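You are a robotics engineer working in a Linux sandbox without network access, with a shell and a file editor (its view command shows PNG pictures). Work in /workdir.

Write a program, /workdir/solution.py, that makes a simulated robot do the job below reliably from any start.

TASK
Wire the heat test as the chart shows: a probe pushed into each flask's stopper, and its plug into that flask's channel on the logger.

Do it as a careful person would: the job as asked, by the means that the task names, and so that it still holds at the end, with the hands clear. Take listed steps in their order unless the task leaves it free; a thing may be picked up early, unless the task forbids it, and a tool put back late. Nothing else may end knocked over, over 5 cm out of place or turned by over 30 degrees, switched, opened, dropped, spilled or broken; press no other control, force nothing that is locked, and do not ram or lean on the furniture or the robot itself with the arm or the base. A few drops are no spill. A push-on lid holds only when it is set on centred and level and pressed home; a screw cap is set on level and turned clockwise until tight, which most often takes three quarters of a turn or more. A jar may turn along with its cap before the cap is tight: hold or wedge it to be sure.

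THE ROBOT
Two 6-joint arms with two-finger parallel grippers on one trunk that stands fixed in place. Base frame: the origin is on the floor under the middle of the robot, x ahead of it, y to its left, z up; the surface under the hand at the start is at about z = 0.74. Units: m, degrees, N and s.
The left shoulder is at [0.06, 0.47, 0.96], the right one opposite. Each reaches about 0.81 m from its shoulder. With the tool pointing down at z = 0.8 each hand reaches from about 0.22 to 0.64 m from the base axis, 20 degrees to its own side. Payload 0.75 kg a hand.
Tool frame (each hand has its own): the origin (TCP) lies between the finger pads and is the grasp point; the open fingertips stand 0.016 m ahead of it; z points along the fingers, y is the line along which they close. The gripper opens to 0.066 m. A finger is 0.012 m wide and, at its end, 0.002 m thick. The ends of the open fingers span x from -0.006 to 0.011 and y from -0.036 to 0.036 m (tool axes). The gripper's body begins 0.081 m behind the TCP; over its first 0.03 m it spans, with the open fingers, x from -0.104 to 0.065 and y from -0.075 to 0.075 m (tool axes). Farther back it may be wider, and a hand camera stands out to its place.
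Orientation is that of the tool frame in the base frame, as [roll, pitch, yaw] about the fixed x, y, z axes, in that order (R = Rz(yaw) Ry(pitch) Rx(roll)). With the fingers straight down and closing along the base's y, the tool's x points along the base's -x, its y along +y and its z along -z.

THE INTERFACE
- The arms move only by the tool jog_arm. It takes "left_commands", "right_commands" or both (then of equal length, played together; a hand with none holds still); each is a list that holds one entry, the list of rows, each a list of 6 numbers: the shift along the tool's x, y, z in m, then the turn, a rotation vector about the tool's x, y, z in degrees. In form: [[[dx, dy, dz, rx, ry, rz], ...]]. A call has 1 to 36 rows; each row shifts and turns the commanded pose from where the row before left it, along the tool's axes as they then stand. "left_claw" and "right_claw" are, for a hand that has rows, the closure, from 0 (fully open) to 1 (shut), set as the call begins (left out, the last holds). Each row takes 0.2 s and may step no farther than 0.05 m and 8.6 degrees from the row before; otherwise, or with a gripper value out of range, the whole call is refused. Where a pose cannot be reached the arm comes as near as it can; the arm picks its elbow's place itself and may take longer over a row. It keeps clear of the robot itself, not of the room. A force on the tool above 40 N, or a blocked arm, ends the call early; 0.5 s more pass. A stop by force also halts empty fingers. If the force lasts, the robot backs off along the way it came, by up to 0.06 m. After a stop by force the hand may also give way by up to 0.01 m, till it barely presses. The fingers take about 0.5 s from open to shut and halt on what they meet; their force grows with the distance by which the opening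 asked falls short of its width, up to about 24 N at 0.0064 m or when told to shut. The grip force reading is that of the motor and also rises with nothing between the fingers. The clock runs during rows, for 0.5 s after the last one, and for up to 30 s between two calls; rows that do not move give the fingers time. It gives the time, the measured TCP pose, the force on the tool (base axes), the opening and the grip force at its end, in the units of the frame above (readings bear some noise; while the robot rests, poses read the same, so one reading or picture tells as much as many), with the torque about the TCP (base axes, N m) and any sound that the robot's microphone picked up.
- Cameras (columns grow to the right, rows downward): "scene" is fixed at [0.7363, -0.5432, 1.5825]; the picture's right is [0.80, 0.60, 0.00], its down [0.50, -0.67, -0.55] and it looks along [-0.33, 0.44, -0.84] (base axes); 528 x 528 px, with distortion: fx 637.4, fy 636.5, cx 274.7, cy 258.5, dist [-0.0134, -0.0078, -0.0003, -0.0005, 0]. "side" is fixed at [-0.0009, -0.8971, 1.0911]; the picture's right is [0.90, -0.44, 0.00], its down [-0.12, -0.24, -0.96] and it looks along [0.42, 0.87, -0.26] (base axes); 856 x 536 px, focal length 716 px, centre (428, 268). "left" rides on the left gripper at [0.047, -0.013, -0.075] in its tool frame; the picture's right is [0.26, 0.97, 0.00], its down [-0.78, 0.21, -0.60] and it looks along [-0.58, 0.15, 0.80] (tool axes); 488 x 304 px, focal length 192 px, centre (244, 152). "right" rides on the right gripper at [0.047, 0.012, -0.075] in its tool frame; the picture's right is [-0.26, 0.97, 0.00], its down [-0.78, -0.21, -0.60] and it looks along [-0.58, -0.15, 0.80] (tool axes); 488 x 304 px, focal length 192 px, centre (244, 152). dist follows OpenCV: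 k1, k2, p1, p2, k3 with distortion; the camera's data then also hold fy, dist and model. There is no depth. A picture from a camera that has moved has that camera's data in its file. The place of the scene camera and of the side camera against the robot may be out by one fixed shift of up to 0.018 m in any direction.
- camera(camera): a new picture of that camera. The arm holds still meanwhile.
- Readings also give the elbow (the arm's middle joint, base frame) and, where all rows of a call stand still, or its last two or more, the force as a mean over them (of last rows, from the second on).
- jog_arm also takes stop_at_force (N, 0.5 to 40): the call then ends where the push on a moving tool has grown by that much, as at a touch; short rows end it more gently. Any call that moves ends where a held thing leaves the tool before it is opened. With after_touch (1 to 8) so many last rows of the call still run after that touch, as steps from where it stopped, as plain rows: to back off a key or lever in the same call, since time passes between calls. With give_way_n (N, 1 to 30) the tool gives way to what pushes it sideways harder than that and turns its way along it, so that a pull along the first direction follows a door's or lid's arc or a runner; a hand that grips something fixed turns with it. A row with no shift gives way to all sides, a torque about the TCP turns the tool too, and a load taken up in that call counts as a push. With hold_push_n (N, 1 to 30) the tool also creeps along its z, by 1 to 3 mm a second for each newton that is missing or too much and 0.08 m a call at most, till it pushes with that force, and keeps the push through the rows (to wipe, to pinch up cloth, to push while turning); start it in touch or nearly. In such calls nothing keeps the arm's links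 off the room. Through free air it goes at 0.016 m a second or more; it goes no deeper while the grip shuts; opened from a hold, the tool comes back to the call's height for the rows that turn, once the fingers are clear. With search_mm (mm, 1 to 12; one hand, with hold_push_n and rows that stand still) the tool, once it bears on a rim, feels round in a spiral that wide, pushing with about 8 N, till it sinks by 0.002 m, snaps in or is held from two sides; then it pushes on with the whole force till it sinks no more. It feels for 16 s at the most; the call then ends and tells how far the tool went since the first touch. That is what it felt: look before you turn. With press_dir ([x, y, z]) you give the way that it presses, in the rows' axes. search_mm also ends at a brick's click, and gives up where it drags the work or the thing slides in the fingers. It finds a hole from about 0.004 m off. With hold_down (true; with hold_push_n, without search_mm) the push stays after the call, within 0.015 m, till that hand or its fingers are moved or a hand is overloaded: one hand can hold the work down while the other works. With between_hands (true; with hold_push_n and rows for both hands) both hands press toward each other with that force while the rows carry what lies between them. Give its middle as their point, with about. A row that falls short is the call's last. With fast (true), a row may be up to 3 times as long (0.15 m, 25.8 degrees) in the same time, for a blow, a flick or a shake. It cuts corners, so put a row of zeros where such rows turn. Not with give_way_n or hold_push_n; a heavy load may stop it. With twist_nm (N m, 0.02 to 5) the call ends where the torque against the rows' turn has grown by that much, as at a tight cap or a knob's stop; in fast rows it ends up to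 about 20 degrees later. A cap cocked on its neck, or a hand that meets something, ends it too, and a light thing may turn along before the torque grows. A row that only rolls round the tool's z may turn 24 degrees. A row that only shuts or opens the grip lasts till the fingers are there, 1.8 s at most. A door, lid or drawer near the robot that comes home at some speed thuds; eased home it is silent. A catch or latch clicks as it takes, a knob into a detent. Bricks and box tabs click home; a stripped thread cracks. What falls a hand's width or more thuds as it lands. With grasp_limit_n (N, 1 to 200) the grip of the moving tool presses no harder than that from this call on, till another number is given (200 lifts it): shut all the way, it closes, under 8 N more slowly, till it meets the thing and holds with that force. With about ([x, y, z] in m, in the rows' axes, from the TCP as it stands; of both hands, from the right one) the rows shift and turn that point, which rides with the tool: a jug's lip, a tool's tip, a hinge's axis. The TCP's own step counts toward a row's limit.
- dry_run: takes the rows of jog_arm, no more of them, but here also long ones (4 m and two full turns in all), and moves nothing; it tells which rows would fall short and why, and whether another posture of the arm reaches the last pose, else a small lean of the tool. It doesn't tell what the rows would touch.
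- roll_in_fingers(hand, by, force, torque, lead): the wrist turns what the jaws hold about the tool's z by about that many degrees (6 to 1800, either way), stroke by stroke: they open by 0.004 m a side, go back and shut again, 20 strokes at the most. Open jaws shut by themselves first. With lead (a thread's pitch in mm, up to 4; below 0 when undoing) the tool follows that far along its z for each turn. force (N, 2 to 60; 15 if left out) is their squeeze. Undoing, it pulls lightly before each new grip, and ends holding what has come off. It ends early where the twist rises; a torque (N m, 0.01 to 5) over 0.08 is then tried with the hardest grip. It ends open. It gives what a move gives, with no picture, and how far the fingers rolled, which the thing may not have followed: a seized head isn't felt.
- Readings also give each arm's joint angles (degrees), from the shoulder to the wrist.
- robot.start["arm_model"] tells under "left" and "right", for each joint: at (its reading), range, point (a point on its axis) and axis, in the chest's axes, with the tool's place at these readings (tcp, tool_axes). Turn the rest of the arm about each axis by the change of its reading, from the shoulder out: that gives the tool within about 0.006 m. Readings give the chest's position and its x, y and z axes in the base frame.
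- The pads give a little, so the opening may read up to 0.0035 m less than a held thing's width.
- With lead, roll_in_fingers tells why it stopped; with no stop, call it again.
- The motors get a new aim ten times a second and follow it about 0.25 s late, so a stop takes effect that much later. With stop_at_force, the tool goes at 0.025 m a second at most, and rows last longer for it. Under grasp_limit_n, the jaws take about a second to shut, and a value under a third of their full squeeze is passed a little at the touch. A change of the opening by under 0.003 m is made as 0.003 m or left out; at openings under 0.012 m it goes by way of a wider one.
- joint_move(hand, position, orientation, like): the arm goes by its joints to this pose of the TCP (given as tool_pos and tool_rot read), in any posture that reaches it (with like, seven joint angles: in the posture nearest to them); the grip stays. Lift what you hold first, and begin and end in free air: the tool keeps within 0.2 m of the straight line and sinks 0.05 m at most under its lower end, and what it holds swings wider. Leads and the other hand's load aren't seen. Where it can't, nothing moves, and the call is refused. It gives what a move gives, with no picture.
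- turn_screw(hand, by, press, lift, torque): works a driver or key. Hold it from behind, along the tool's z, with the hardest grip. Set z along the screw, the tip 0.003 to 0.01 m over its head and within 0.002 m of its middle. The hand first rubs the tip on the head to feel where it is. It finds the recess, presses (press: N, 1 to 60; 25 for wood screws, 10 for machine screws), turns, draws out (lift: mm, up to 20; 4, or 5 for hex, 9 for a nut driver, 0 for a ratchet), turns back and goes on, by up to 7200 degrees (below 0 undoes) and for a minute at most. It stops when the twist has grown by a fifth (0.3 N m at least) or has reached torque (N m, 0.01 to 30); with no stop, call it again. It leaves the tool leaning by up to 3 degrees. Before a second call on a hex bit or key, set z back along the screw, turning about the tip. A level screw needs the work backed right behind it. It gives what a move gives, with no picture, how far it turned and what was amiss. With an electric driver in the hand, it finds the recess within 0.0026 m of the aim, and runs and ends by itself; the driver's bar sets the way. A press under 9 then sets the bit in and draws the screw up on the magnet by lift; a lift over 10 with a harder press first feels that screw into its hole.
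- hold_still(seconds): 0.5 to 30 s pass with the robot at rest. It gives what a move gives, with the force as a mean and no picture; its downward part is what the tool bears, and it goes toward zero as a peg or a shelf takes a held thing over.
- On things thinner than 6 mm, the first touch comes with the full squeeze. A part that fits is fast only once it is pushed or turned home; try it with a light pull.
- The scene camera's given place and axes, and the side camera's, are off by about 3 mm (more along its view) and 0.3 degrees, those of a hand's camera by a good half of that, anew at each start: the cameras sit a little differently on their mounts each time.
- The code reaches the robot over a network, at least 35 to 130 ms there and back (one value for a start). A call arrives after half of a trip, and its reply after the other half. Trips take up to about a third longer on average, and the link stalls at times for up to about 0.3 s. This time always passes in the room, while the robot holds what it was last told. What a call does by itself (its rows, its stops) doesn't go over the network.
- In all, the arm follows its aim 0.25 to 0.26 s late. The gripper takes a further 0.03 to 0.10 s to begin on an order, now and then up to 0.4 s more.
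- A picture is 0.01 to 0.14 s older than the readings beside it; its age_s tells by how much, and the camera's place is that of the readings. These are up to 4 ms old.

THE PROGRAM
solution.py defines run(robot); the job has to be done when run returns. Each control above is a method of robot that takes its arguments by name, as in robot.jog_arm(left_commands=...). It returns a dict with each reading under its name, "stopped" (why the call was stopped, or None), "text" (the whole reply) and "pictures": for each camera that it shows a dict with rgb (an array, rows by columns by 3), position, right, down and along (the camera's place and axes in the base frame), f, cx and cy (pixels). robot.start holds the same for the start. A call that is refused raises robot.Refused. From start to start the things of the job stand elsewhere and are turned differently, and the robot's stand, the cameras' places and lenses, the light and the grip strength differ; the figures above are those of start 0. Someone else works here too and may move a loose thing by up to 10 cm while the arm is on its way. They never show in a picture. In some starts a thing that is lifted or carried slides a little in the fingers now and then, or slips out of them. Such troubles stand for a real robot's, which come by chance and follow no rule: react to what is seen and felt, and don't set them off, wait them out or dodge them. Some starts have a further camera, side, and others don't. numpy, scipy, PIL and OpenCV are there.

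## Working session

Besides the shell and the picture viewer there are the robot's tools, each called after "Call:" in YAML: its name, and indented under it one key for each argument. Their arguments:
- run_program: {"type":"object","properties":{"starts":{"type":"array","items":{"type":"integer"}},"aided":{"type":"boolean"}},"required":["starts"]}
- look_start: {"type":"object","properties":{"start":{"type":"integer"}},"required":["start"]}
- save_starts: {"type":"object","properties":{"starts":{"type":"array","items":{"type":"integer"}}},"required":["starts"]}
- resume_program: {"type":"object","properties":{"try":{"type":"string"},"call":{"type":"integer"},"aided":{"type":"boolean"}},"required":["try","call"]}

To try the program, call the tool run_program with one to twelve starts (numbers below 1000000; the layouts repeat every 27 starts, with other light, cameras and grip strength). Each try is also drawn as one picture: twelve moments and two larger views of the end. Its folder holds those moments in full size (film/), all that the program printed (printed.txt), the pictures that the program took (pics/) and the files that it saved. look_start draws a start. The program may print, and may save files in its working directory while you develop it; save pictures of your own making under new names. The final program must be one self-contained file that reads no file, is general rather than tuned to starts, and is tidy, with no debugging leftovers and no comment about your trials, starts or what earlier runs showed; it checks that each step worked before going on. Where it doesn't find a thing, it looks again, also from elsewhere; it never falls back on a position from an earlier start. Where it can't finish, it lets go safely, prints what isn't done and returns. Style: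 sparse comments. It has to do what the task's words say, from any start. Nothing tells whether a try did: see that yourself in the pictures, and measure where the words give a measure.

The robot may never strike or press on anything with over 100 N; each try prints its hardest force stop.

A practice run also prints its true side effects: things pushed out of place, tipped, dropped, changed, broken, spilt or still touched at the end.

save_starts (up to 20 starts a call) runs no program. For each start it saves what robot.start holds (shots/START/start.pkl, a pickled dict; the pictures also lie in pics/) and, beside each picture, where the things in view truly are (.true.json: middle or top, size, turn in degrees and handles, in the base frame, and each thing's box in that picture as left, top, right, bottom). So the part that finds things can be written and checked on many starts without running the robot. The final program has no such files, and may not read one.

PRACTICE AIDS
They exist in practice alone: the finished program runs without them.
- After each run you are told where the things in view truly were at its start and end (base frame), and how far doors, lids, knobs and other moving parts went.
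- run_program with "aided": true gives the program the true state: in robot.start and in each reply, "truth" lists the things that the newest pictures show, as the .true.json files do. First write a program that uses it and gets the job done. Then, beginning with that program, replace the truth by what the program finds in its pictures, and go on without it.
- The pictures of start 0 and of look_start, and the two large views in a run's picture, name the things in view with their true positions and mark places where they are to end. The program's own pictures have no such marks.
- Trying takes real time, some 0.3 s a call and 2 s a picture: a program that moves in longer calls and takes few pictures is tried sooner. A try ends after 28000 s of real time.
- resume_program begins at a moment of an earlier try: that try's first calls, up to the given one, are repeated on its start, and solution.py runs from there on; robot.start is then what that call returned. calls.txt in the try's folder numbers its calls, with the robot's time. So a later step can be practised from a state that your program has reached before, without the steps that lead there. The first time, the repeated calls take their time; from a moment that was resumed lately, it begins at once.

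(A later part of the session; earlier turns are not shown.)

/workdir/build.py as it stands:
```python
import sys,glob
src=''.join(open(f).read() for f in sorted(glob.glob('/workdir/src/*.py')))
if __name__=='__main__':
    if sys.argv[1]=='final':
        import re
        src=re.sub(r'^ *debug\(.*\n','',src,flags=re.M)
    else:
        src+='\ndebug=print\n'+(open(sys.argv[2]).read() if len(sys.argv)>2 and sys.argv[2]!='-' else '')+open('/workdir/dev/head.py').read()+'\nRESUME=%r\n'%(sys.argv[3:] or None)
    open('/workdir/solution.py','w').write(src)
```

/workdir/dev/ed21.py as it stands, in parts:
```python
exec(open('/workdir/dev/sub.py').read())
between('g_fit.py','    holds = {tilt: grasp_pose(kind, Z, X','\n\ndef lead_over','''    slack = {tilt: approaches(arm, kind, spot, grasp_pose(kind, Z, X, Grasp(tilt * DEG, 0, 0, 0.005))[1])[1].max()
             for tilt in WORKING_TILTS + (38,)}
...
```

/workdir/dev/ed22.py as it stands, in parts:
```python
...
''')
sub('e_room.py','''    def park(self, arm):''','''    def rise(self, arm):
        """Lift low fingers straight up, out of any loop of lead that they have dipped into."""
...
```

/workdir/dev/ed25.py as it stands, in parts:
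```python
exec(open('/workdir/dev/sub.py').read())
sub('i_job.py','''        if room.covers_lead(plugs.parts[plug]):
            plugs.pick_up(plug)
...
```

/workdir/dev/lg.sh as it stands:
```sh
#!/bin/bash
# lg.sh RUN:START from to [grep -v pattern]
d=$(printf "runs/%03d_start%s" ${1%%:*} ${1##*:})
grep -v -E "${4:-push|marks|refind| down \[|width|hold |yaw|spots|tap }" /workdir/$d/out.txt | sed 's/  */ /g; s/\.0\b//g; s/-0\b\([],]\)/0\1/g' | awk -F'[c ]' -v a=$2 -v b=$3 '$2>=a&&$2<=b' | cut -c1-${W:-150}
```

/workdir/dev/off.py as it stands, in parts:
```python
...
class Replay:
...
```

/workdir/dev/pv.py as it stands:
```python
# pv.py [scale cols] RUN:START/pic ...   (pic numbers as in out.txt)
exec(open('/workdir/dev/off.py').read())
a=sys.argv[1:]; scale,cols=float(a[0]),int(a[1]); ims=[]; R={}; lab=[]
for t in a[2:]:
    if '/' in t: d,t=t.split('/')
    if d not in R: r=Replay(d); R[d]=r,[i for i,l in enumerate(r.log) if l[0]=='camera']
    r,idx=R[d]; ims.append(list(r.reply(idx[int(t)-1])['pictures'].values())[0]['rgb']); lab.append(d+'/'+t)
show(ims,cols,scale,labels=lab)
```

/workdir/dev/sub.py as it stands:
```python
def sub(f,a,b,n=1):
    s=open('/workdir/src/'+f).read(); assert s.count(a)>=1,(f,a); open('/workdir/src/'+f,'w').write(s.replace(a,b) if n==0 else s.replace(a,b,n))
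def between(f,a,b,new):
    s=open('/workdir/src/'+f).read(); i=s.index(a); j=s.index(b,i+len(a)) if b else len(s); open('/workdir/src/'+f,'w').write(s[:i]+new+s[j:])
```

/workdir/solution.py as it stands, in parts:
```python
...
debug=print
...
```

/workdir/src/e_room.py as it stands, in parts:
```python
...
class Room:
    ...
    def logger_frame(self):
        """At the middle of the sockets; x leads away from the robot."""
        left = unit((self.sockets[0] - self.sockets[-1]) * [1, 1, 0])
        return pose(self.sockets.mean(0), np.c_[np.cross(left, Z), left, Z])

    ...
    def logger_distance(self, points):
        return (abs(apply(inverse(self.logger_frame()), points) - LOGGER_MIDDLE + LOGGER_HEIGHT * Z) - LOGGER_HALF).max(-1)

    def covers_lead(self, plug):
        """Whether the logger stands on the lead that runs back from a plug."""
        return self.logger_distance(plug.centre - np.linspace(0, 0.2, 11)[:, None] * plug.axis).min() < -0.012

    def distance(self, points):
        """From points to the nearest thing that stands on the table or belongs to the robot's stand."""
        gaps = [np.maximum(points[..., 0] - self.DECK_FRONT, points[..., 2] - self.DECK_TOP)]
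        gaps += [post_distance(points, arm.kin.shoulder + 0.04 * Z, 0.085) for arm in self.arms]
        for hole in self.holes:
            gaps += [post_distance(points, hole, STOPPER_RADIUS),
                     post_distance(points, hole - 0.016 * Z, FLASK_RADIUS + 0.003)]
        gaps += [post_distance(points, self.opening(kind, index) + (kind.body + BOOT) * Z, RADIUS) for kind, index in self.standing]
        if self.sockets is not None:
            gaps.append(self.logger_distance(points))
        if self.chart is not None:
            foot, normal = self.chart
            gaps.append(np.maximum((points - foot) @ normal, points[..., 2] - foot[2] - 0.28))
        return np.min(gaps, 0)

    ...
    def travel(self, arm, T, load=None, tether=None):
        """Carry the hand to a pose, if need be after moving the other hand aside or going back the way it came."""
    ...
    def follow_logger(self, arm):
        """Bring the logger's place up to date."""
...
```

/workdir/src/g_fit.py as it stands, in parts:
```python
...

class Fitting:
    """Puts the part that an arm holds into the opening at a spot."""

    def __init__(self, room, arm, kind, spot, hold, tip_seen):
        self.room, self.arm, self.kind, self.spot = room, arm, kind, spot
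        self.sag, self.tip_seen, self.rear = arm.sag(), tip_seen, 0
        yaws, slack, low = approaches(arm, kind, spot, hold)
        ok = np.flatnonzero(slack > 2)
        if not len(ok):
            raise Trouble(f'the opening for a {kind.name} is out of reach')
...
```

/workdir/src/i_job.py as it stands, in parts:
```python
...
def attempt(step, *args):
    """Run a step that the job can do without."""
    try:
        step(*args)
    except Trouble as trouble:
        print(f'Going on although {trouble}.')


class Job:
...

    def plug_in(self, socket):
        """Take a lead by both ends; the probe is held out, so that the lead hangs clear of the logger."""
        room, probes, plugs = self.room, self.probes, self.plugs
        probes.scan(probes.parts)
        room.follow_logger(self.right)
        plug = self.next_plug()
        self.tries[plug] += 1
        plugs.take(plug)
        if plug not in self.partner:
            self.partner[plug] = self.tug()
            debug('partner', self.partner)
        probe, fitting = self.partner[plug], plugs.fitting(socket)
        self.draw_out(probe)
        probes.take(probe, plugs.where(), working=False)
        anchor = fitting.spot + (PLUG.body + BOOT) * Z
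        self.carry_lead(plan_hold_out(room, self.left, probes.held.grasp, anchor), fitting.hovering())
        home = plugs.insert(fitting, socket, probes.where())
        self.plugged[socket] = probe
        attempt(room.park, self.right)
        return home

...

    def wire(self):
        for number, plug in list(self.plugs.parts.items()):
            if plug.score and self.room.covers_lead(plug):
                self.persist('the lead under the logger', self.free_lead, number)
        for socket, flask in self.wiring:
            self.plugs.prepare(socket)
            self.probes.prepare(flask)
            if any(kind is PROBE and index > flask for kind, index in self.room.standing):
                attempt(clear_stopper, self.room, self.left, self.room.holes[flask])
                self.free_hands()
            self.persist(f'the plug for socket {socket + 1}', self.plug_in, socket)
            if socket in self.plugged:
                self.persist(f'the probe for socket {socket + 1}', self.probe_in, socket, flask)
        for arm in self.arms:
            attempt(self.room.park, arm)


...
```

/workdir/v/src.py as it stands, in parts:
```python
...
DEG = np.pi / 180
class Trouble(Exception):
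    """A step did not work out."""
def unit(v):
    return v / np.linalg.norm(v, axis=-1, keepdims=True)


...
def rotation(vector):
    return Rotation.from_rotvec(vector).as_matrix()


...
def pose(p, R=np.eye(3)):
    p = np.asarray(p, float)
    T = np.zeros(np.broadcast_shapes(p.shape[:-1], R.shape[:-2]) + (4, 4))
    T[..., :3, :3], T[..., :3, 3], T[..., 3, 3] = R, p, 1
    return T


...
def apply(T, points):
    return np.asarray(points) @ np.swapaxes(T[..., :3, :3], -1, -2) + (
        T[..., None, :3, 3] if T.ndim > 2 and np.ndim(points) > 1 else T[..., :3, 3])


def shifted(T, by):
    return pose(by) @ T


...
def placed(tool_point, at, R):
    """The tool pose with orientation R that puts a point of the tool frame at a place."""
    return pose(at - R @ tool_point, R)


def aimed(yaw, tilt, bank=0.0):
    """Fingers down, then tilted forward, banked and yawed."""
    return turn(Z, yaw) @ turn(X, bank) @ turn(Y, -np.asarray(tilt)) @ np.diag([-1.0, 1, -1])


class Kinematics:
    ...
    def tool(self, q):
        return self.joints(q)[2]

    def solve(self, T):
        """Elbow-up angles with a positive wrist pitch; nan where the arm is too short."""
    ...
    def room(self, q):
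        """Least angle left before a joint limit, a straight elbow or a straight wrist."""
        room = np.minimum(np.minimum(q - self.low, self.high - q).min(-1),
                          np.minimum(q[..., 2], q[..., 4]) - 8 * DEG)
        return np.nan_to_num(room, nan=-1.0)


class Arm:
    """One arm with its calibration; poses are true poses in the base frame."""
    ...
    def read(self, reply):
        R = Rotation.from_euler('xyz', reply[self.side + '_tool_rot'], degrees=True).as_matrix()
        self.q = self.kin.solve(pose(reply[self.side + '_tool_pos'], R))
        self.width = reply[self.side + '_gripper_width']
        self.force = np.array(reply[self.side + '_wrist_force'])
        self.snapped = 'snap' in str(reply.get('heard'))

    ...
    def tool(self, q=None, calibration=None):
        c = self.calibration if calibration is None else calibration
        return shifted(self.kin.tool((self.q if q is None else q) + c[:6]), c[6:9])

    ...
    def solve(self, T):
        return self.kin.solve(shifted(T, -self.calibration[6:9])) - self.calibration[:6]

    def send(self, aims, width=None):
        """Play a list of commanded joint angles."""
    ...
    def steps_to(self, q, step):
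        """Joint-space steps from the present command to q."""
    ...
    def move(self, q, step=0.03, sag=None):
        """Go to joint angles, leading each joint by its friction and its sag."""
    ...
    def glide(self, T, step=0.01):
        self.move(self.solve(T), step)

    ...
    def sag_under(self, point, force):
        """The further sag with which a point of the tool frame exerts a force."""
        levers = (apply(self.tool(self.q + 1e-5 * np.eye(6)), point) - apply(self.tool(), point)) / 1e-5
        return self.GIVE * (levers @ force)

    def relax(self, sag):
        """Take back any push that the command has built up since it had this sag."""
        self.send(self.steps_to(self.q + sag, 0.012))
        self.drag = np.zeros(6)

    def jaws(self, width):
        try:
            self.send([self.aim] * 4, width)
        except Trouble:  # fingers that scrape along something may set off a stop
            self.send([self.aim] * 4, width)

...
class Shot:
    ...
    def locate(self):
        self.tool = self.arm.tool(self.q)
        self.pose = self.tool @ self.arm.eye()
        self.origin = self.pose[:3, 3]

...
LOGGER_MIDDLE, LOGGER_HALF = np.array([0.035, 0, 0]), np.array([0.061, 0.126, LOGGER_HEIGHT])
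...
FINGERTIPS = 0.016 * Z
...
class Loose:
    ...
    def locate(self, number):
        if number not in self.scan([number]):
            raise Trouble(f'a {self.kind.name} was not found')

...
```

View /workdir/v/a.png

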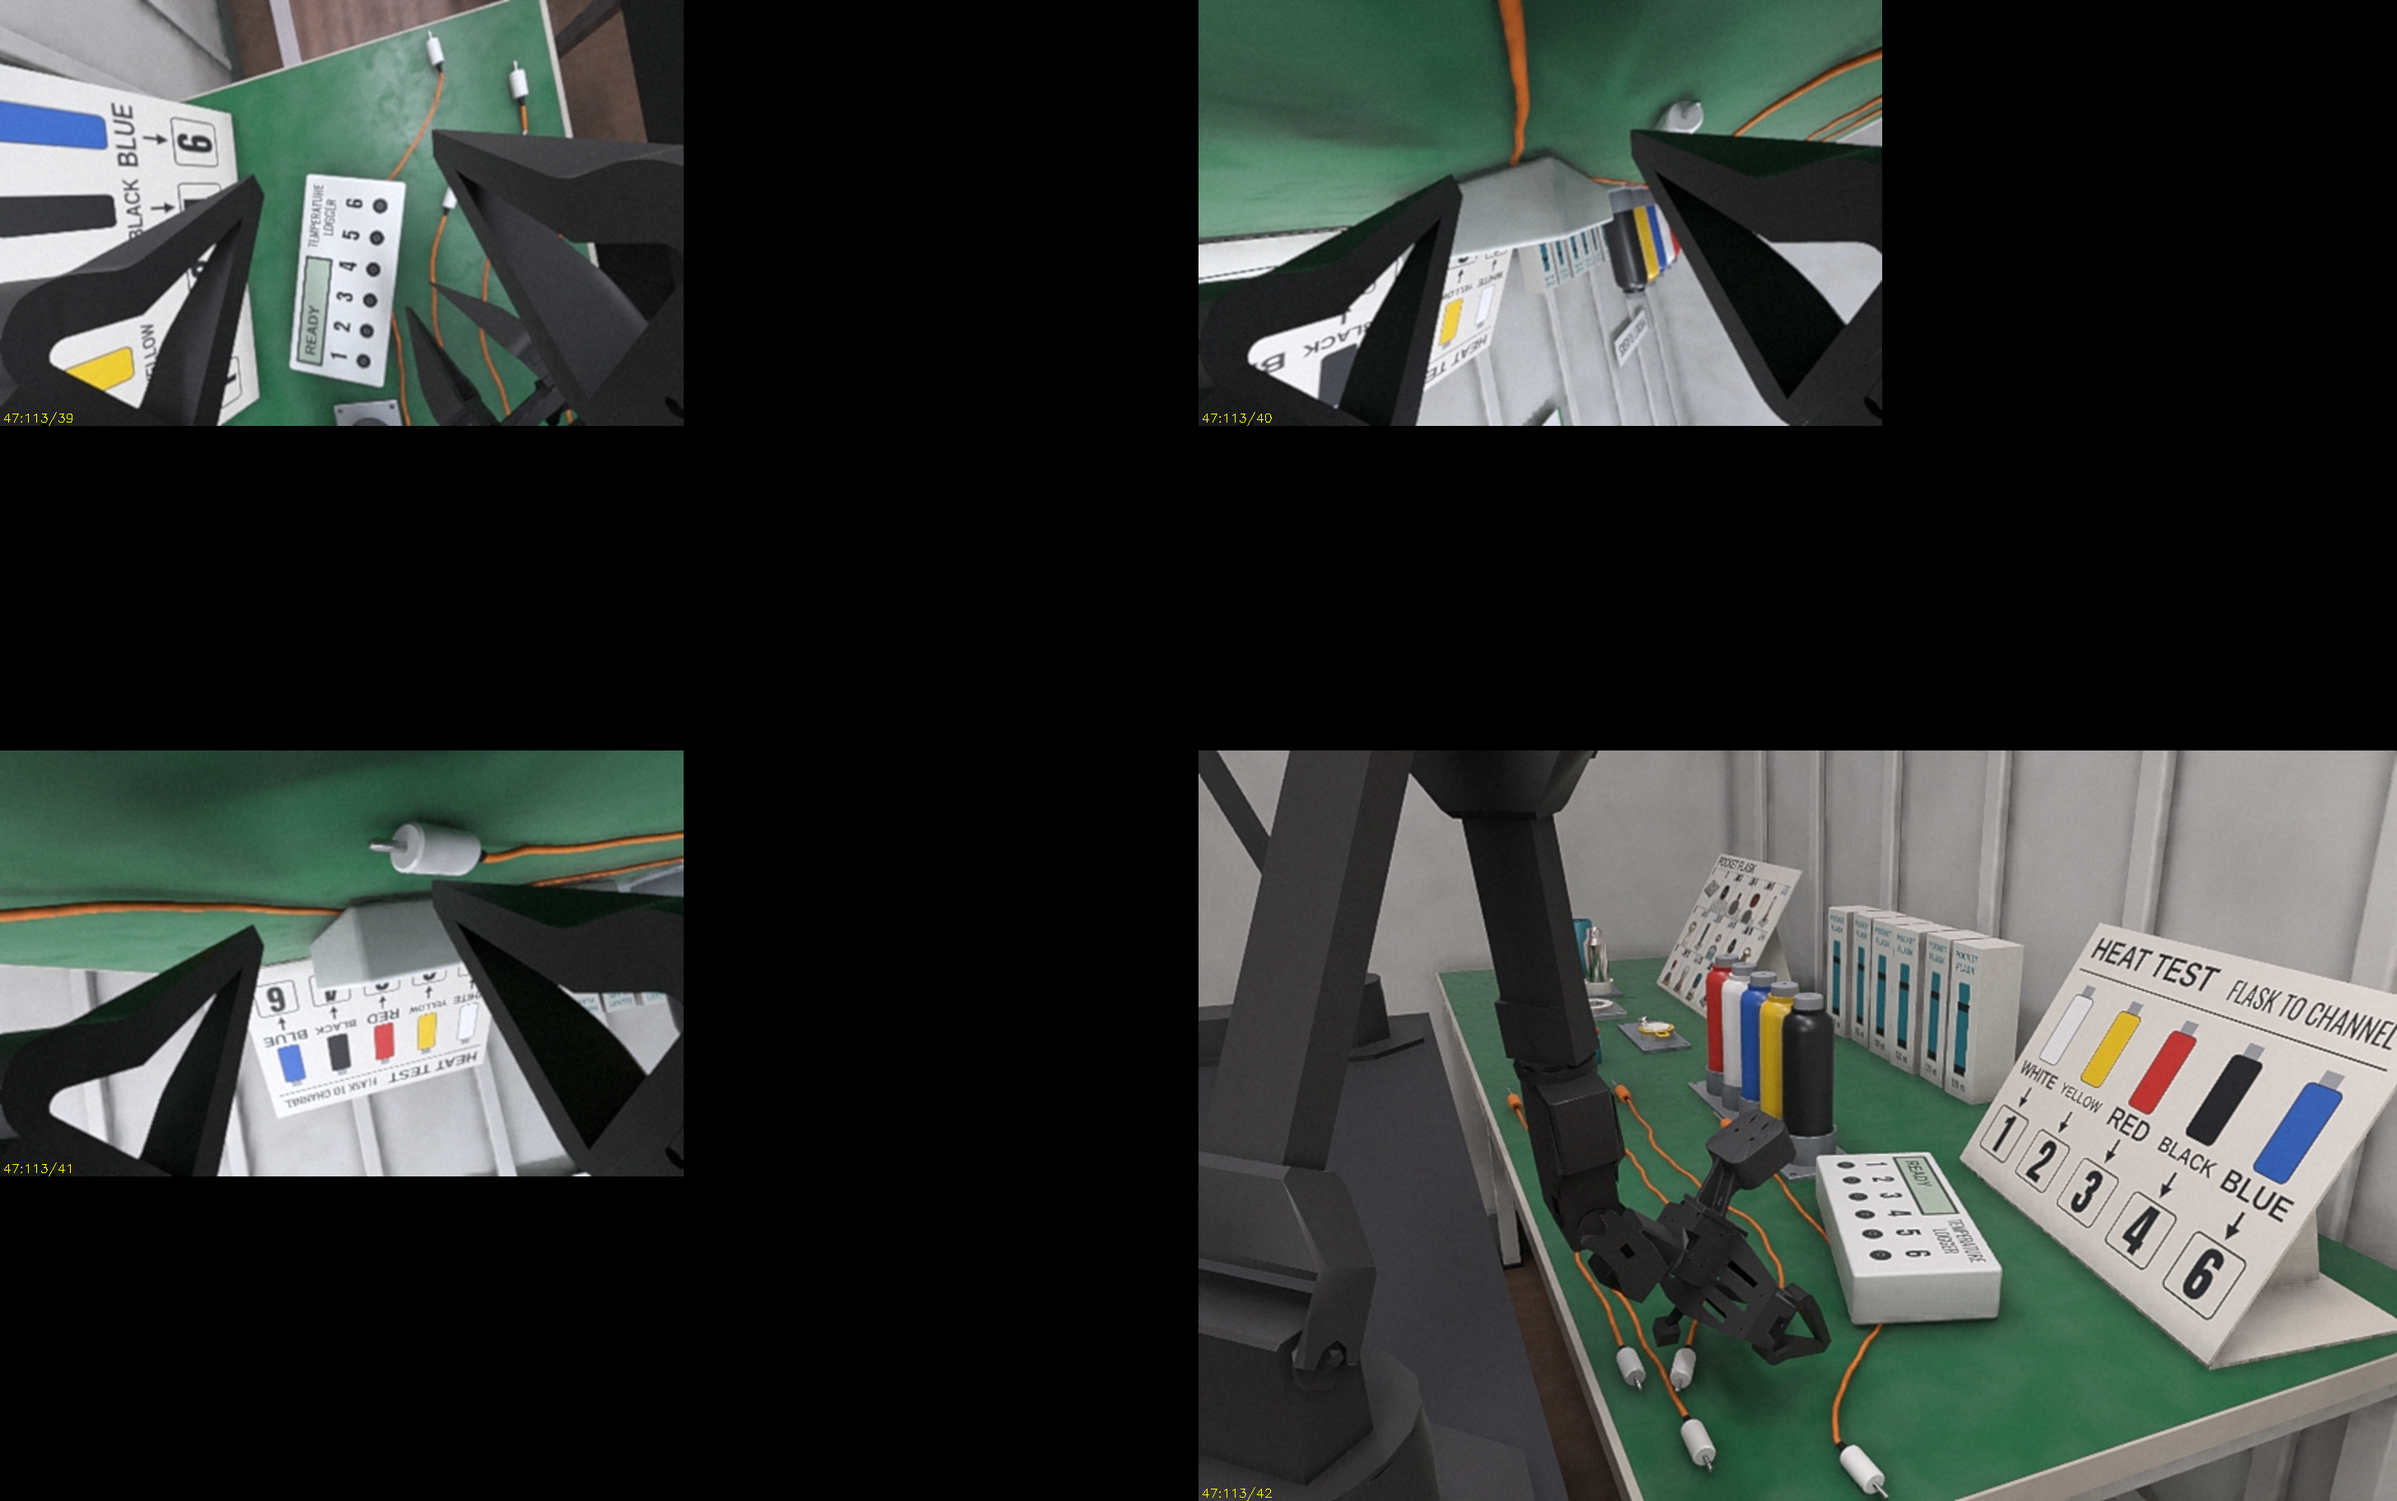

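```bash
cd /workdir && cp dev/src_ctx12a/*.py src/ && cat > dev/ed23.py <<'E'
exec(open('/workdir/dev/sub.py').read())
sub('e_room.py','''    def distance(self, points):
        """From points to the nearest''','''    def covers_lead(self, plug):
        """Whether the logger stands on the lead that runs back from a plug."""
        return self.logger_distance(plug.centre - np.linspace(0, 0.2, 11)[:, None] * plug.axis).min() < -0.012

    def distance(self, points):
        """From points to the nearest''')
sub('g_fit.py','''class Fitting:
''','''def shift_logger(room, arm):
    """Ease the logger against the rack, raise its right end by friction and set that end down farther back."""
    logger = room.logger_frame()
    back, left = logger[:3, 0], logger[:3, 1]
    face = apply(logger, LOGGER_MIDDLE - [0, LOGGER_HALF[1], 0.02])
    foot, normal = room.chart
    swing = min(0.055, (face - foot) @ unit(normal * [1, 1, 0]) - LOGGER_HALF[0] - 0.025)
    R = np.array([aimed(yaw, 50 * DEG) for yaw in np.radians([80, 70, 60, 50])])
    R = R[(arm.kin.room(arm.solve(placed(FINGERTIPS, face + 0.04 * left + swing * back, R))) > 10 * DEG).argmax()]
    arm.jaws(0)
    room.travel(arm, placed(FINGERTIPS, face - 0.025 * left, R))
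    sag = arm.sag()

    def bear(by, height):
        start = apply(arm.tool(), FINGERTIPS)
        T = placed(FINGERTIPS, np.r_[(start + by)[:2], face[2] + height], R)
        arm.move(arm.solve(T), 0.006, sag + arm.sag_under(FINGERTIPS, 10 * left + 200 * height * Z))
        debug('bear', ((apply(arm.tool(), FINGERTIPS) - face) @ logger[:3, :3] * 1e3).round(), arm.force, peek(arm))
        return (apply(arm.tool(), FINGERTIPS) - start) @ left

    arm.glide(placed(FINGERTIPS, face, R))
    while bear(0.004 * left, 0) > 0.0015:
        if (apply(arm.tool(), FINGERTIPS) - face) @ left > 0.045:
            raise Trouble('the logger does not come to rest on the rack')
    bear(0 * left, 0.014)
    for _ in range(4):
        bear(swing / 4 * back, 0.014)
    bear(0 * left, 0)
    arm.relax(sag)
    arm.glide(shifted(arm.tool(), 0.03 * (Z - left)))


class Fitting:
''')
sub('i_job.py','''    def plug_in(self, socket):
''','''    def uncover(self, plug):
        """Take the logger off a lead that it stands on."""
        for _ in range(2):
            if self.room.covers_lead(self.plugs.parts[plug]):
                shift_logger(self.room, self.right)
                self.room.follow_logger(self.right)
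                self.plugs.locate(plug)

    def plug_in(self, socket):
''')
sub('i_job.py','''    def wire(self):
''','''    def wire(self):
        for number, plug in list(self.plugs.parts.items()):
            if plug.score:
                attempt(self.uncover, number)
''')
E
python3 dev/ed23.py && cat > dev/e11.py <<'E'

def peek(arm):
    arm.robot.camera(camera='side')
def stop(self,socket): raise SystemError
Job.plug_in=stop
CAP=240
E
python3 build.py dev dev/e11.py 043_start113 56 && python3 -c "import solution"
```

```text
(no output)
```

Call:
resume_program:
  try: "043_start113"
  call: 56

```text
start 113: the program ran to its end; ended at 158 s after 49 calls; force stops 0; side effects: none; picture: runs/048_start113/film.png
truly, at the start (base frame, m): probe lead middle [0.262, 0.08, 0.743]; temperature probe middle [0.262, 0.424, 0.747], turned 0.0 degrees; logger plug middle [0.257, -0.243, 0.747], turned 180.0 degrees; probe lead middle [0.284, -0.027, 0.743]; temperature probe middle [0.301, 0.305, 0.747], turned -3.0 degrees; logger plug middle [0.266, -0.337, 0.747], turned 177.0 degrees; probe lead middle [0.361, 0.045, 0.743]; temperature probe middle [0.361, 0.389, 0.747], turned 0.0 degrees; logger plug middle [0.359, -0.278, 0.747], turned 180.0 degrees; probe lead middle [0.402, 0.071, 0.743]; temperature probe middle [0.4, 0.403, 0.747], turned 0.0 degrees; logger plug middle [0.399, -0.24, 0.747], turned 180.0 degrees; probe lead middle [0.485, -0.004, 0.742]; temperature probe middle [0.459, 0.339, 0.747], turned 4.0 degrees; logger plug middle [0.502, -0.327, 0.747], turned -176.0 degrees; temperature logger middle [0.542, -0.136, 0.765], turned -99.0 degrees
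truly, at the end (base frame, m): probe lead middle [0.262, 0.08, 0.743]; temperature probe middle [0.262, 0.424, 0.747], turned 0.0 degrees; logger plug middle [0.257, -0.243, 0.747], turned 180.0 degrees; probe lead middle [0.284, -0.027, 0.743]; temperature probe middle [0.301, 0.305, 0.747], turned -3.0 degrees; logger plug middle [0.266, -0.337, 0.747], turned 177.0 degrees; probe lead middle [0.361, 0.045, 0.743]; temperature probe middle [0.361, 0.389, 0.747], turned 0.0 degrees; logger plug middle [0.359, -0.278, 0.747], turned 180.0 degrees; probe lead middle [0.402, 0.071, 0.743]; temperature probe middle [0.4, 0.403, 0.747], turned 0.0 degrees; logger plug middle [0.399, -0.24, 0.747], turned 180.0 degrees; probe lead middle [0.485, -0.004, 0.742]; temperature probe middle [0.459, 0.339, 0.747], turned 4.0 degrees; logger plug middle [0.504, -0.327, 0.748], turned -178.0 degrees; temperature logger middle [0.543, -0.134, 0.765], turned -97.0 degrees
[c105 p44] Traceback (most recent call last):
```

```bash
cd /workdir && W=170 dev/lg.sh 48:113 57 270 | cut -c1-130| head -24; python3 dev/pv.py 0.9 2 48:113/27 29 31 33
```

```text
[c61 p27] bear [ 7. -2. -1.] [-5.5 -5.6 2.3] None
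[c63 p28] bear [12. -2. 15.] [-0.2 -3.8 -4.2] None
[c65 p29] bear [28. 3. 22.] [-9.5 -5.2 9.6] None
[c67 p30] bear [45. 4. 21.] [-8.9 -5.2 7.7] None
[c69 p31] bear [62. 5. 21.] [-7.1 -2.4 3.2] None
[c71 p32] bear [75. 17. 18.] [-7.6 0.7 2. ] None
[c73 p33] bear [74. 27. -0.] [-5.3 -0.3 3.2] None
[c78 p34] logger 0.87 [2. 2.] 2
[c80 p35] scan plug 1 looks; {0: [-1, 0], 1: [-1, -1], 2: [-1, 0], 3: [-1, 1], 4: [1, 1]} 5
[c86 p36] bear [ 5. -2. 1.] [-7.1 -5.2 3.1] None
[c88 p37] bear [ 7. 0. 20.] [ 1.7 -2.1 -3.6] None
[c90 p38] bear [21. 10. 25.] [-5.5 0. 3.8] None
[c92 p39] bear [35. 20. 25.] [-5.2 -0.1 4.6] None
[c94 p40] bear [48. 31. 26.] [-6.7 -0.6 4.2] None
[c96 p41] bear [60. 41. 22.] [-6.6 -1. 2.5] None
[c98 p42] bear [69. 43. 14.] [-3.8 -2.6 9.1] None
[c103 p43] logger 0.88 [0. 0.] 0
[c105 p44] scan plug 1 looks; {0: [0, 0], 1: [0, 0], 2: [0, 0], 3: [0, 0], 4: [0, 0]} 5
[c105 p44] tilts plug [43, 46, 40]
[c105 p44] tilts probe [43, 46, 40]
[c105 p44] Traceback (most recent call last):
[c105 p44] 
```

View /workdir/v/a.png

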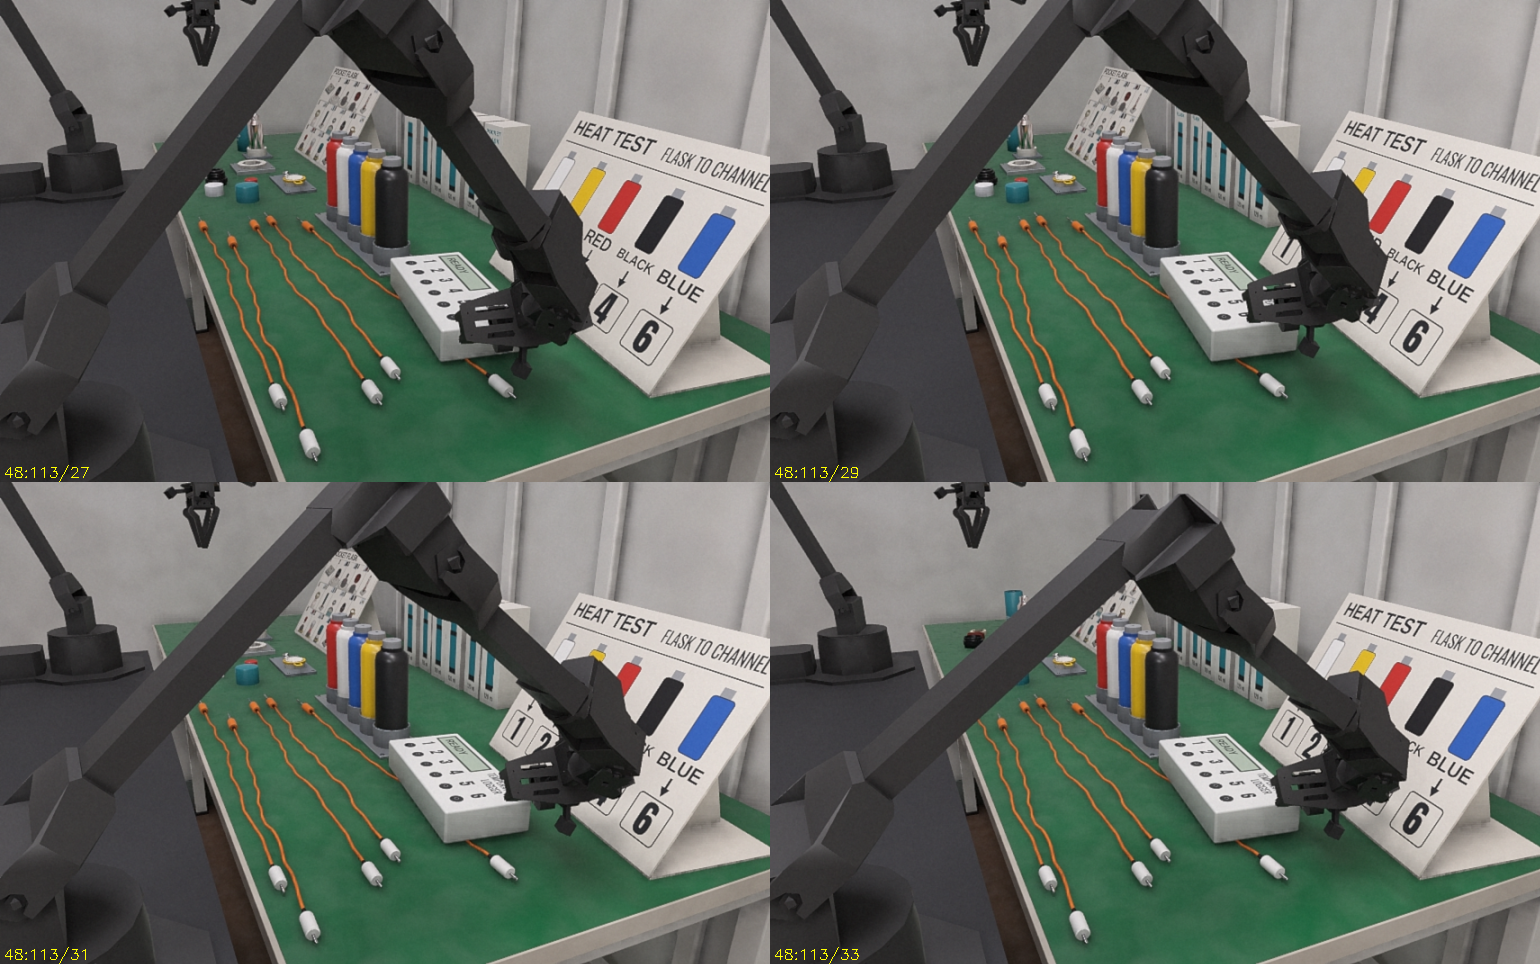

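```bash
cd /workdir && cat > dev/ed24.py <<'E'
exec(open('/workdir/dev/sub.py').read())
between('g_fit.py','    def bear(by, height):','class Fitting:','''    def bear(shift, force):
        """Push with a force while moving along the face; returns how far the fingertips have come."""
        gone = (apply(arm.tool(), FINGERTIPS) - face) @ left
        T = placed(FINGERTIPS, face + shift + (gone + 0.004) * left, R)
        arm.move(arm.solve(T), 0.006, sag + arm.sag_under(FINGERTIPS, force * left))
        debug('bear', force, ((apply(arm.tool(), FINGERTIPS) - face) @ logger[:3, :3] * 1e3).round(), arm.force, peek(arm))
        return (apply(arm.tool(), FINGERTIPS) - face) @ left

    arm.glide(placed(FINGERTIPS, face, R))
    for force in (10, 14, 17, 19, 20, 20):
        if bear(0, force) > 0.055:
            raise Trouble('the logger does not come to rest on the rack')
    for share in (0, 0.25, 0.5, 0.75, 1):
        bear(share * swing * back + 0.016 * Z, 20)
    bear(swing * back, 20)
    arm.relax(sag)
    arm.glide(shifted(arm.tool(), 0.03 * (Z - left)))


''')
sub('g_fit.py','[0, LOGGER_HALF[1], 0.02]','[0, LOGGER_HALF[1], 0.028]')
E
python3 dev/ed24.py && python3 build.py dev dev/e11.py 043_start113 56 && python3 -c "import solution"
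```

```text
(no output)
```

Call:
resume_program:
  try: "043_start113"
  call: 56

```text
start 113: the program ran to its end; ended at 169 s after 70 calls; force stops 0; side effects: none; picture: runs/049_start113/film.png
truly, at the start (base frame, m): probe lead middle [0.262, 0.08, 0.743]; temperature probe middle [0.262, 0.424, 0.747], turned 0.0 degrees; logger plug middle [0.257, -0.243, 0.747], turned 180.0 degrees; probe lead middle [0.284, -0.027, 0.743]; temperature probe middle [0.301, 0.305, 0.747], turned -3.0 degrees; logger plug middle [0.266, -0.337, 0.747], turned 177.0 degrees; probe lead middle [0.361, 0.045, 0.743]; temperature probe middle [0.361, 0.389, 0.747], turned 0.0 degrees; logger plug middle [0.359, -0.278, 0.747], turned 180.0 degrees; probe lead middle [0.402, 0.071, 0.743]; temperature probe middle [0.4, 0.403, 0.747], turned 0.0 degrees; logger plug middle [0.399, -0.24, 0.747], turned 180.0 degrees; probe lead middle [0.485, -0.004, 0.742]; temperature probe middle [0.459, 0.339, 0.747], turned 4.0 degrees; logger plug middle [0.502, -0.327, 0.747], turned -176.0 degrees; temperature logger middle [0.542, -0.136, 0.765], turned -99.0 degrees
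truly, at the end (base frame, m): probe lead middle [0.262, 0.08, 0.743]; temperature probe middle [0.262, 0.424, 0.747], turned 0.0 degrees; logger plug middle [0.257, -0.243, 0.747], turned 180.0 degrees; probe lead middle [0.284, -0.027, 0.743]; temperature probe middle [0.301, 0.305, 0.747], turned -3.0 degrees; logger plug middle [0.266, -0.337, 0.747], turned 177.0 degrees; probe lead middle [0.361, 0.045, 0.743]; temperature probe middle [0.361, 0.389, 0.747], turned 0.0 degrees; logger plug middle [0.359, -0.278, 0.747], turned 180.0 degrees; probe lead middle [0.402, 0.071, 0.743]; temperature probe middle [0.4, 0.403, 0.747], turned 0.0 degrees; logger plug middle [0.399, -0.24, 0.747], turned 180.0 degrees; probe lead middle [0.484, -0.003, 0.742]; temperature probe middle [0.462, 0.34, 0.748], turned 2.0 degrees; logger plug middle [0.504, -0.325, 0.748], turned -177.0 degrees; temperature logger middle [0.541, -0.133, 0.765], turned -99.0 degrees
[c126 p54] Traceback (most recent call last):
```

```bash
cd /workdir; W=170 dev/lg.sh 49:113 57 270 | cut -c1-130| head -30
```

```text
[c61 p27] bear 10 [ 4. -2. 0.] [-2. -4.9 -2.3] None
[c63 p28] bear 14 [ 4. -2. 1.] [ 5. -4.7 -3.8] None
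[c65 p29] bear 17 [ 4. -2. 1.] [-1.4 -6. -2.6] None
[c67 p30] bear 19 [ 6. -1. 3.] [-2.9 -6.8 -1.9] None
[c69 p31] bear 20 [ 6. -1. 3.] [ 0.2 -6.2 0.3] None
[c71 p32] bear 20 [ 6. -1. 3.] [-0.3 -6.9 2.6] None
[c73 p33] bear 20 [ 5. -1. 15.] [ 4.9 -6.7 -5. ] None
[c75 p34] bear 20 [18. -1. 17.] [-7.9 -7.2 3.1] None
[c77 p35] bear 20 [32. -1. 16.] [-7.5 -8. 3.1] None
[c79 p36] bear 20 [46. -1. 16.] [-7.2 -7.8 3.4] None
[c81 p37] bear 20 [58. 2. 17.] [-5. -4.5 2.3] None
[c83 p38] bear 20 [62. 6. 7.] [-3.9 -6.4 5.4] None
[c89 p39] logger 0.86 [0. 2.] 0
[c91 p40] scan plug 1 looks; {0: [0, 0], 1: [0, -1], 2: [0, 0], 3: [-1, 1], 4: [1, 1]} 5
[c97 p41] bear 10 [ 3. -0. -0.] [ 1.5 -5.4 -3.7] None
[c99 p42] bear 14 [ 4. -0. -0.] [ 1.7 -5.8 -3.2] None
[c101 p43] bear 17 [ 4. -0. 1.] [-0.4 -7.7 -3.1] None
[c103 p44] bear 19 [4. 0. 1.] [-1.7 -8.2 -2.1] None
[c105 p45] bear 20 [4. 0. 1.] [ 1. -8.3 -2.6] None
[c107 p46] bear 20 [4. 0. 2.] [ 0.9 -8.3 -2.9] None
[c109 p47] bear 20 [ 6. 0. 17.] [ 4.2 -8.4 -5. ] None
[c111 p48] bear 20 [20. 0. 20.] [-7.2 -8.8 3. ] None
[c113 p49] bear 20 [33. 0. 20.] [-7.5 -8.6 1.9] None
[c115 p50] bear 20 [47. 0. 19.] [-8.1 -8.5 2.5] None
[c117 p51] bear 20 [58. 4. 20.] [-5.4 -4.9 1.7] None
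[c119 p52] bear 20 [64. 10. 11.] [-4.2 -4.9 7.2] None
[c124 p53] logger 0.84 [-2. 2.] 0
[c126 p54] scan plug 1 looks; {0: [0, 0], 1: [0, 0], 2: [0, 0], 3: [0, 0], 4: [-1, 1]} 5
[c126 p54] tilts plug [43, 46, 40]
[c126 p54] tilts probe [43, 46, 40]
```

```bash
cd /workdir && cat > dev/t73.py <<'E'
exec(open('/workdir/dev/off.py').read())
r=Replay('49:113'); a=Arm(r,'right')
for i,(name,kw,rep) in enumerate(r.log[:73]):
    if name=='jog_arm' and 'right_commands' in kw:
        T=a.kin.tool(a.aim)
        for row in kw['right_commands'][0]: T=T@pose(row[:3],rotation(np.radians(row[3:])))
        a.aim=a.kin.solve(T); a.read(rep)
        if i>56: print(i+1,(a.q/DEG).round(),((a.aim-a.q)/DEG).round(1),((a.kin.tool(a.aim)-a.kin.tool(a.q))[:3,3]*1e3).round(),a.force,rep['right_ft_torque'])
print((a.sag_under(FINGERTIPS,20*Y)/DEG).round(1))
E
python3 dev/t73.py
```

```text
58 [   2.  -35.   88.   75.   52. -130.] [-0.5 -0.2  0.5  0.  -0.7 -0.5] [ 1. -5. -2.] [-2.4 -0.2  2.9] [0.09, 0.06, 0.14]
59 [   5.  -35.   87.   76.   50. -130.] [ 0.1 -0.9 -0.4 -0.4 -0.8  0.3] [ 6. -0.  7.] [-1.3 -1.7 -2.6] [0.07, 0.03, 0.16]
60 [   5.  -35.   87.   77.   50. -129.] [ 1.2 -0.9 -0.3 -0.  -0.2 -0.2] [ 1. 10.  9.] [-2.  -4.9 -2.3] [-0.05, 0.03, -0.03]
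62 [   4.  -35.   87.   77.   50. -130.] [ 1.7 -0.9  0.1 -0.2  0.   0.1] [-4. 14.  8.] [ 5.  -4.7 -3.8] [-0.2, 0.0, 0.0]
64 [   4.  -35.   87.   77.   50. -129.] [ 2.  -1.  -0.4  0.1 -0.4  0. ] [-0. 16.  9.] [-1.4 -6.  -2.6] [0.04, 0.03, 0.17]
66 [   4.  -36.   87.   77.   50. -129.] [ 2.1 -0.9 -0.3  0.2 -0.3 -0.1] [-2. 18.  9.] [-2.9 -6.8 -1.9] [0.0, 0.03, 0.08]
68 [   4.  -36.   87.   77.   50. -130.] [ 2.3 -0.1  0.4  0.1 -0.3  0.3] [-9. 18. -1.] [ 0.2 -6.2  0.3] [-0.22, -0.05, 0.04]
70 [   4.  -36.   87.   77.   50. -130.] [ 2.3  0.1  0.3  0.1 -0.3  0.4] [-9. 18. -3.] [-0.3 -6.9  2.6] [-0.11, 0.01, 0.09]
72 [   4.  -37.   87.   76.   51. -127.] [ 2.4 -1.7  0.7  0.1 -0.1  0. ] [-7. 20. 11.] [ 4.9 -6.7 -5. ] [-0.11, -0.03, -0.1]
[ 1.9 -0.1 -0.1  1.   0.9  0. ]
```

```bash
cd /workdir && cat > dev/ed25.py <<'E'
exec(open('/workdir/dev/sub.py').read())
between('g_fit.py','    def bear(shift, force):','class Fitting:','''    def bear(shift, beyond):
        """Press by aiming beyond the face; returns how far that has come."""
        arm.move(arm.solve(placed(FINGERTIPS, face + shift + beyond * left, R)), 0.006, sag)
        debug('bear', beyond, ((apply(arm.tool(), FINGERTIPS) - face) @ logger[:3, :3] * 1e3).round(), arm.force, peek(arm))

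    for beyond in np.arange(0.02, 0.11, 0.01):
        bear(0, beyond)
        if arm.force @ left < -17:
            break
    for share in (0, 0.25, 0.5, 0.75, 1):
        bear(share * swing * back + 0.016 * Z, beyond)
    bear(swing * back, beyond)
    arm.relax(sag)
    arm.glide(shifted(arm.tool(), 0.03 * (Z - left)))


''')
sub('g_fit.py','''        arm.move(arm.solve(placed(FINGERTIPS, face + shift + beyond * left, R)), 0.006, sag)
''','''        arm.send(arm.steps_to(arm.solve(placed(FINGERTIPS, face + shift + beyond * left, R)) + sag, 0.005))
''')
E
python3 dev/ed25.py && python3 build.py dev dev/e11.py 043_start113 56 && python3 -c "import solution"
```

```text
(no output)
```

Call:
resume_program:
  try: "043_start113"
  call: 56

```text
start 113: the program ran to its end; ended at 163 s after 57 calls; force stops 0; side effects: heat logger is still touched; picture: runs/050_start113/film.png
truly, at the start (base frame, m): probe lead middle [0.262, 0.08, 0.743]; temperature probe middle [0.262, 0.424, 0.747], turned 0.0 degrees; logger plug middle [0.257, -0.243, 0.747], turned 180.0 degrees; probe lead middle [0.284, -0.027, 0.743]; temperature probe middle [0.301, 0.305, 0.747], turned -3.0 degrees; logger plug middle [0.266, -0.337, 0.747], turned 177.0 degrees; probe lead middle [0.361, 0.045, 0.743]; temperature probe middle [0.361, 0.389, 0.747], turned 0.0 degrees; logger plug middle [0.359, -0.278, 0.747], turned 180.0 degrees; probe lead middle [0.402, 0.071, 0.743]; temperature probe middle [0.4, 0.403, 0.747], turned 0.0 degrees; logger plug middle [0.399, -0.24, 0.747], turned 180.0 degrees; probe lead middle [0.485, -0.004, 0.742]; temperature probe middle [0.459, 0.339, 0.747], turned 4.0 degrees; logger plug middle [0.502, -0.327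, 0.747], turned -176.0 degrees; temperature logger middle [0.542, -0.136, 0.765], turned -99.0 degrees
truly, at the end (base frame, m): probe lead middle [0.262, 0.08, 0.743]; temperature probe middle [0.262, 0.424, 0.747], turned 0.0 degrees; logger plug middle [0.257, -0.243, 0.747], turned 180.0 degrees; probe lead middle [0.284, -0.027, 0.743]; temperature probe middle [0.301, 0.305, 0.747], turned -3.0 degrees; logger plug middle [0.266, -0.337, 0.747], turned 177.0 degrees; probe lead middle [0.361, 0.045, 0.743]; temperature probe middle [0.361, 0.389, 0.747], turned 0.0 degrees; logger plug middle [0.359, -0.278, 0.747], turned 180.0 degrees; probe lead middle [0.402, 0.071, 0.743]; temperature probe middle [0.4, 0.403, 0.747], turned 0.0 degrees; logger plug middle [0.399, -0.24, 0.747], turned 180.0 degrees; probe lead middle [0.488, 0.025, 0.742]; temperature probe middle [0.462, 0.366, 0.748], turned 0.0 degrees; logger plug middle [0.512, -0.292, 0.748], turned 156.0 degrees; temperature logger middle [0.556, -0.092, 0.765], turned -90.0 degrees
[c113 p48] Going on although the right arm was stopped (stopped in row 3 (right hand): the arm was blocked (hand on something outs
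[c113 p48] Traceback (most recent call last):
```

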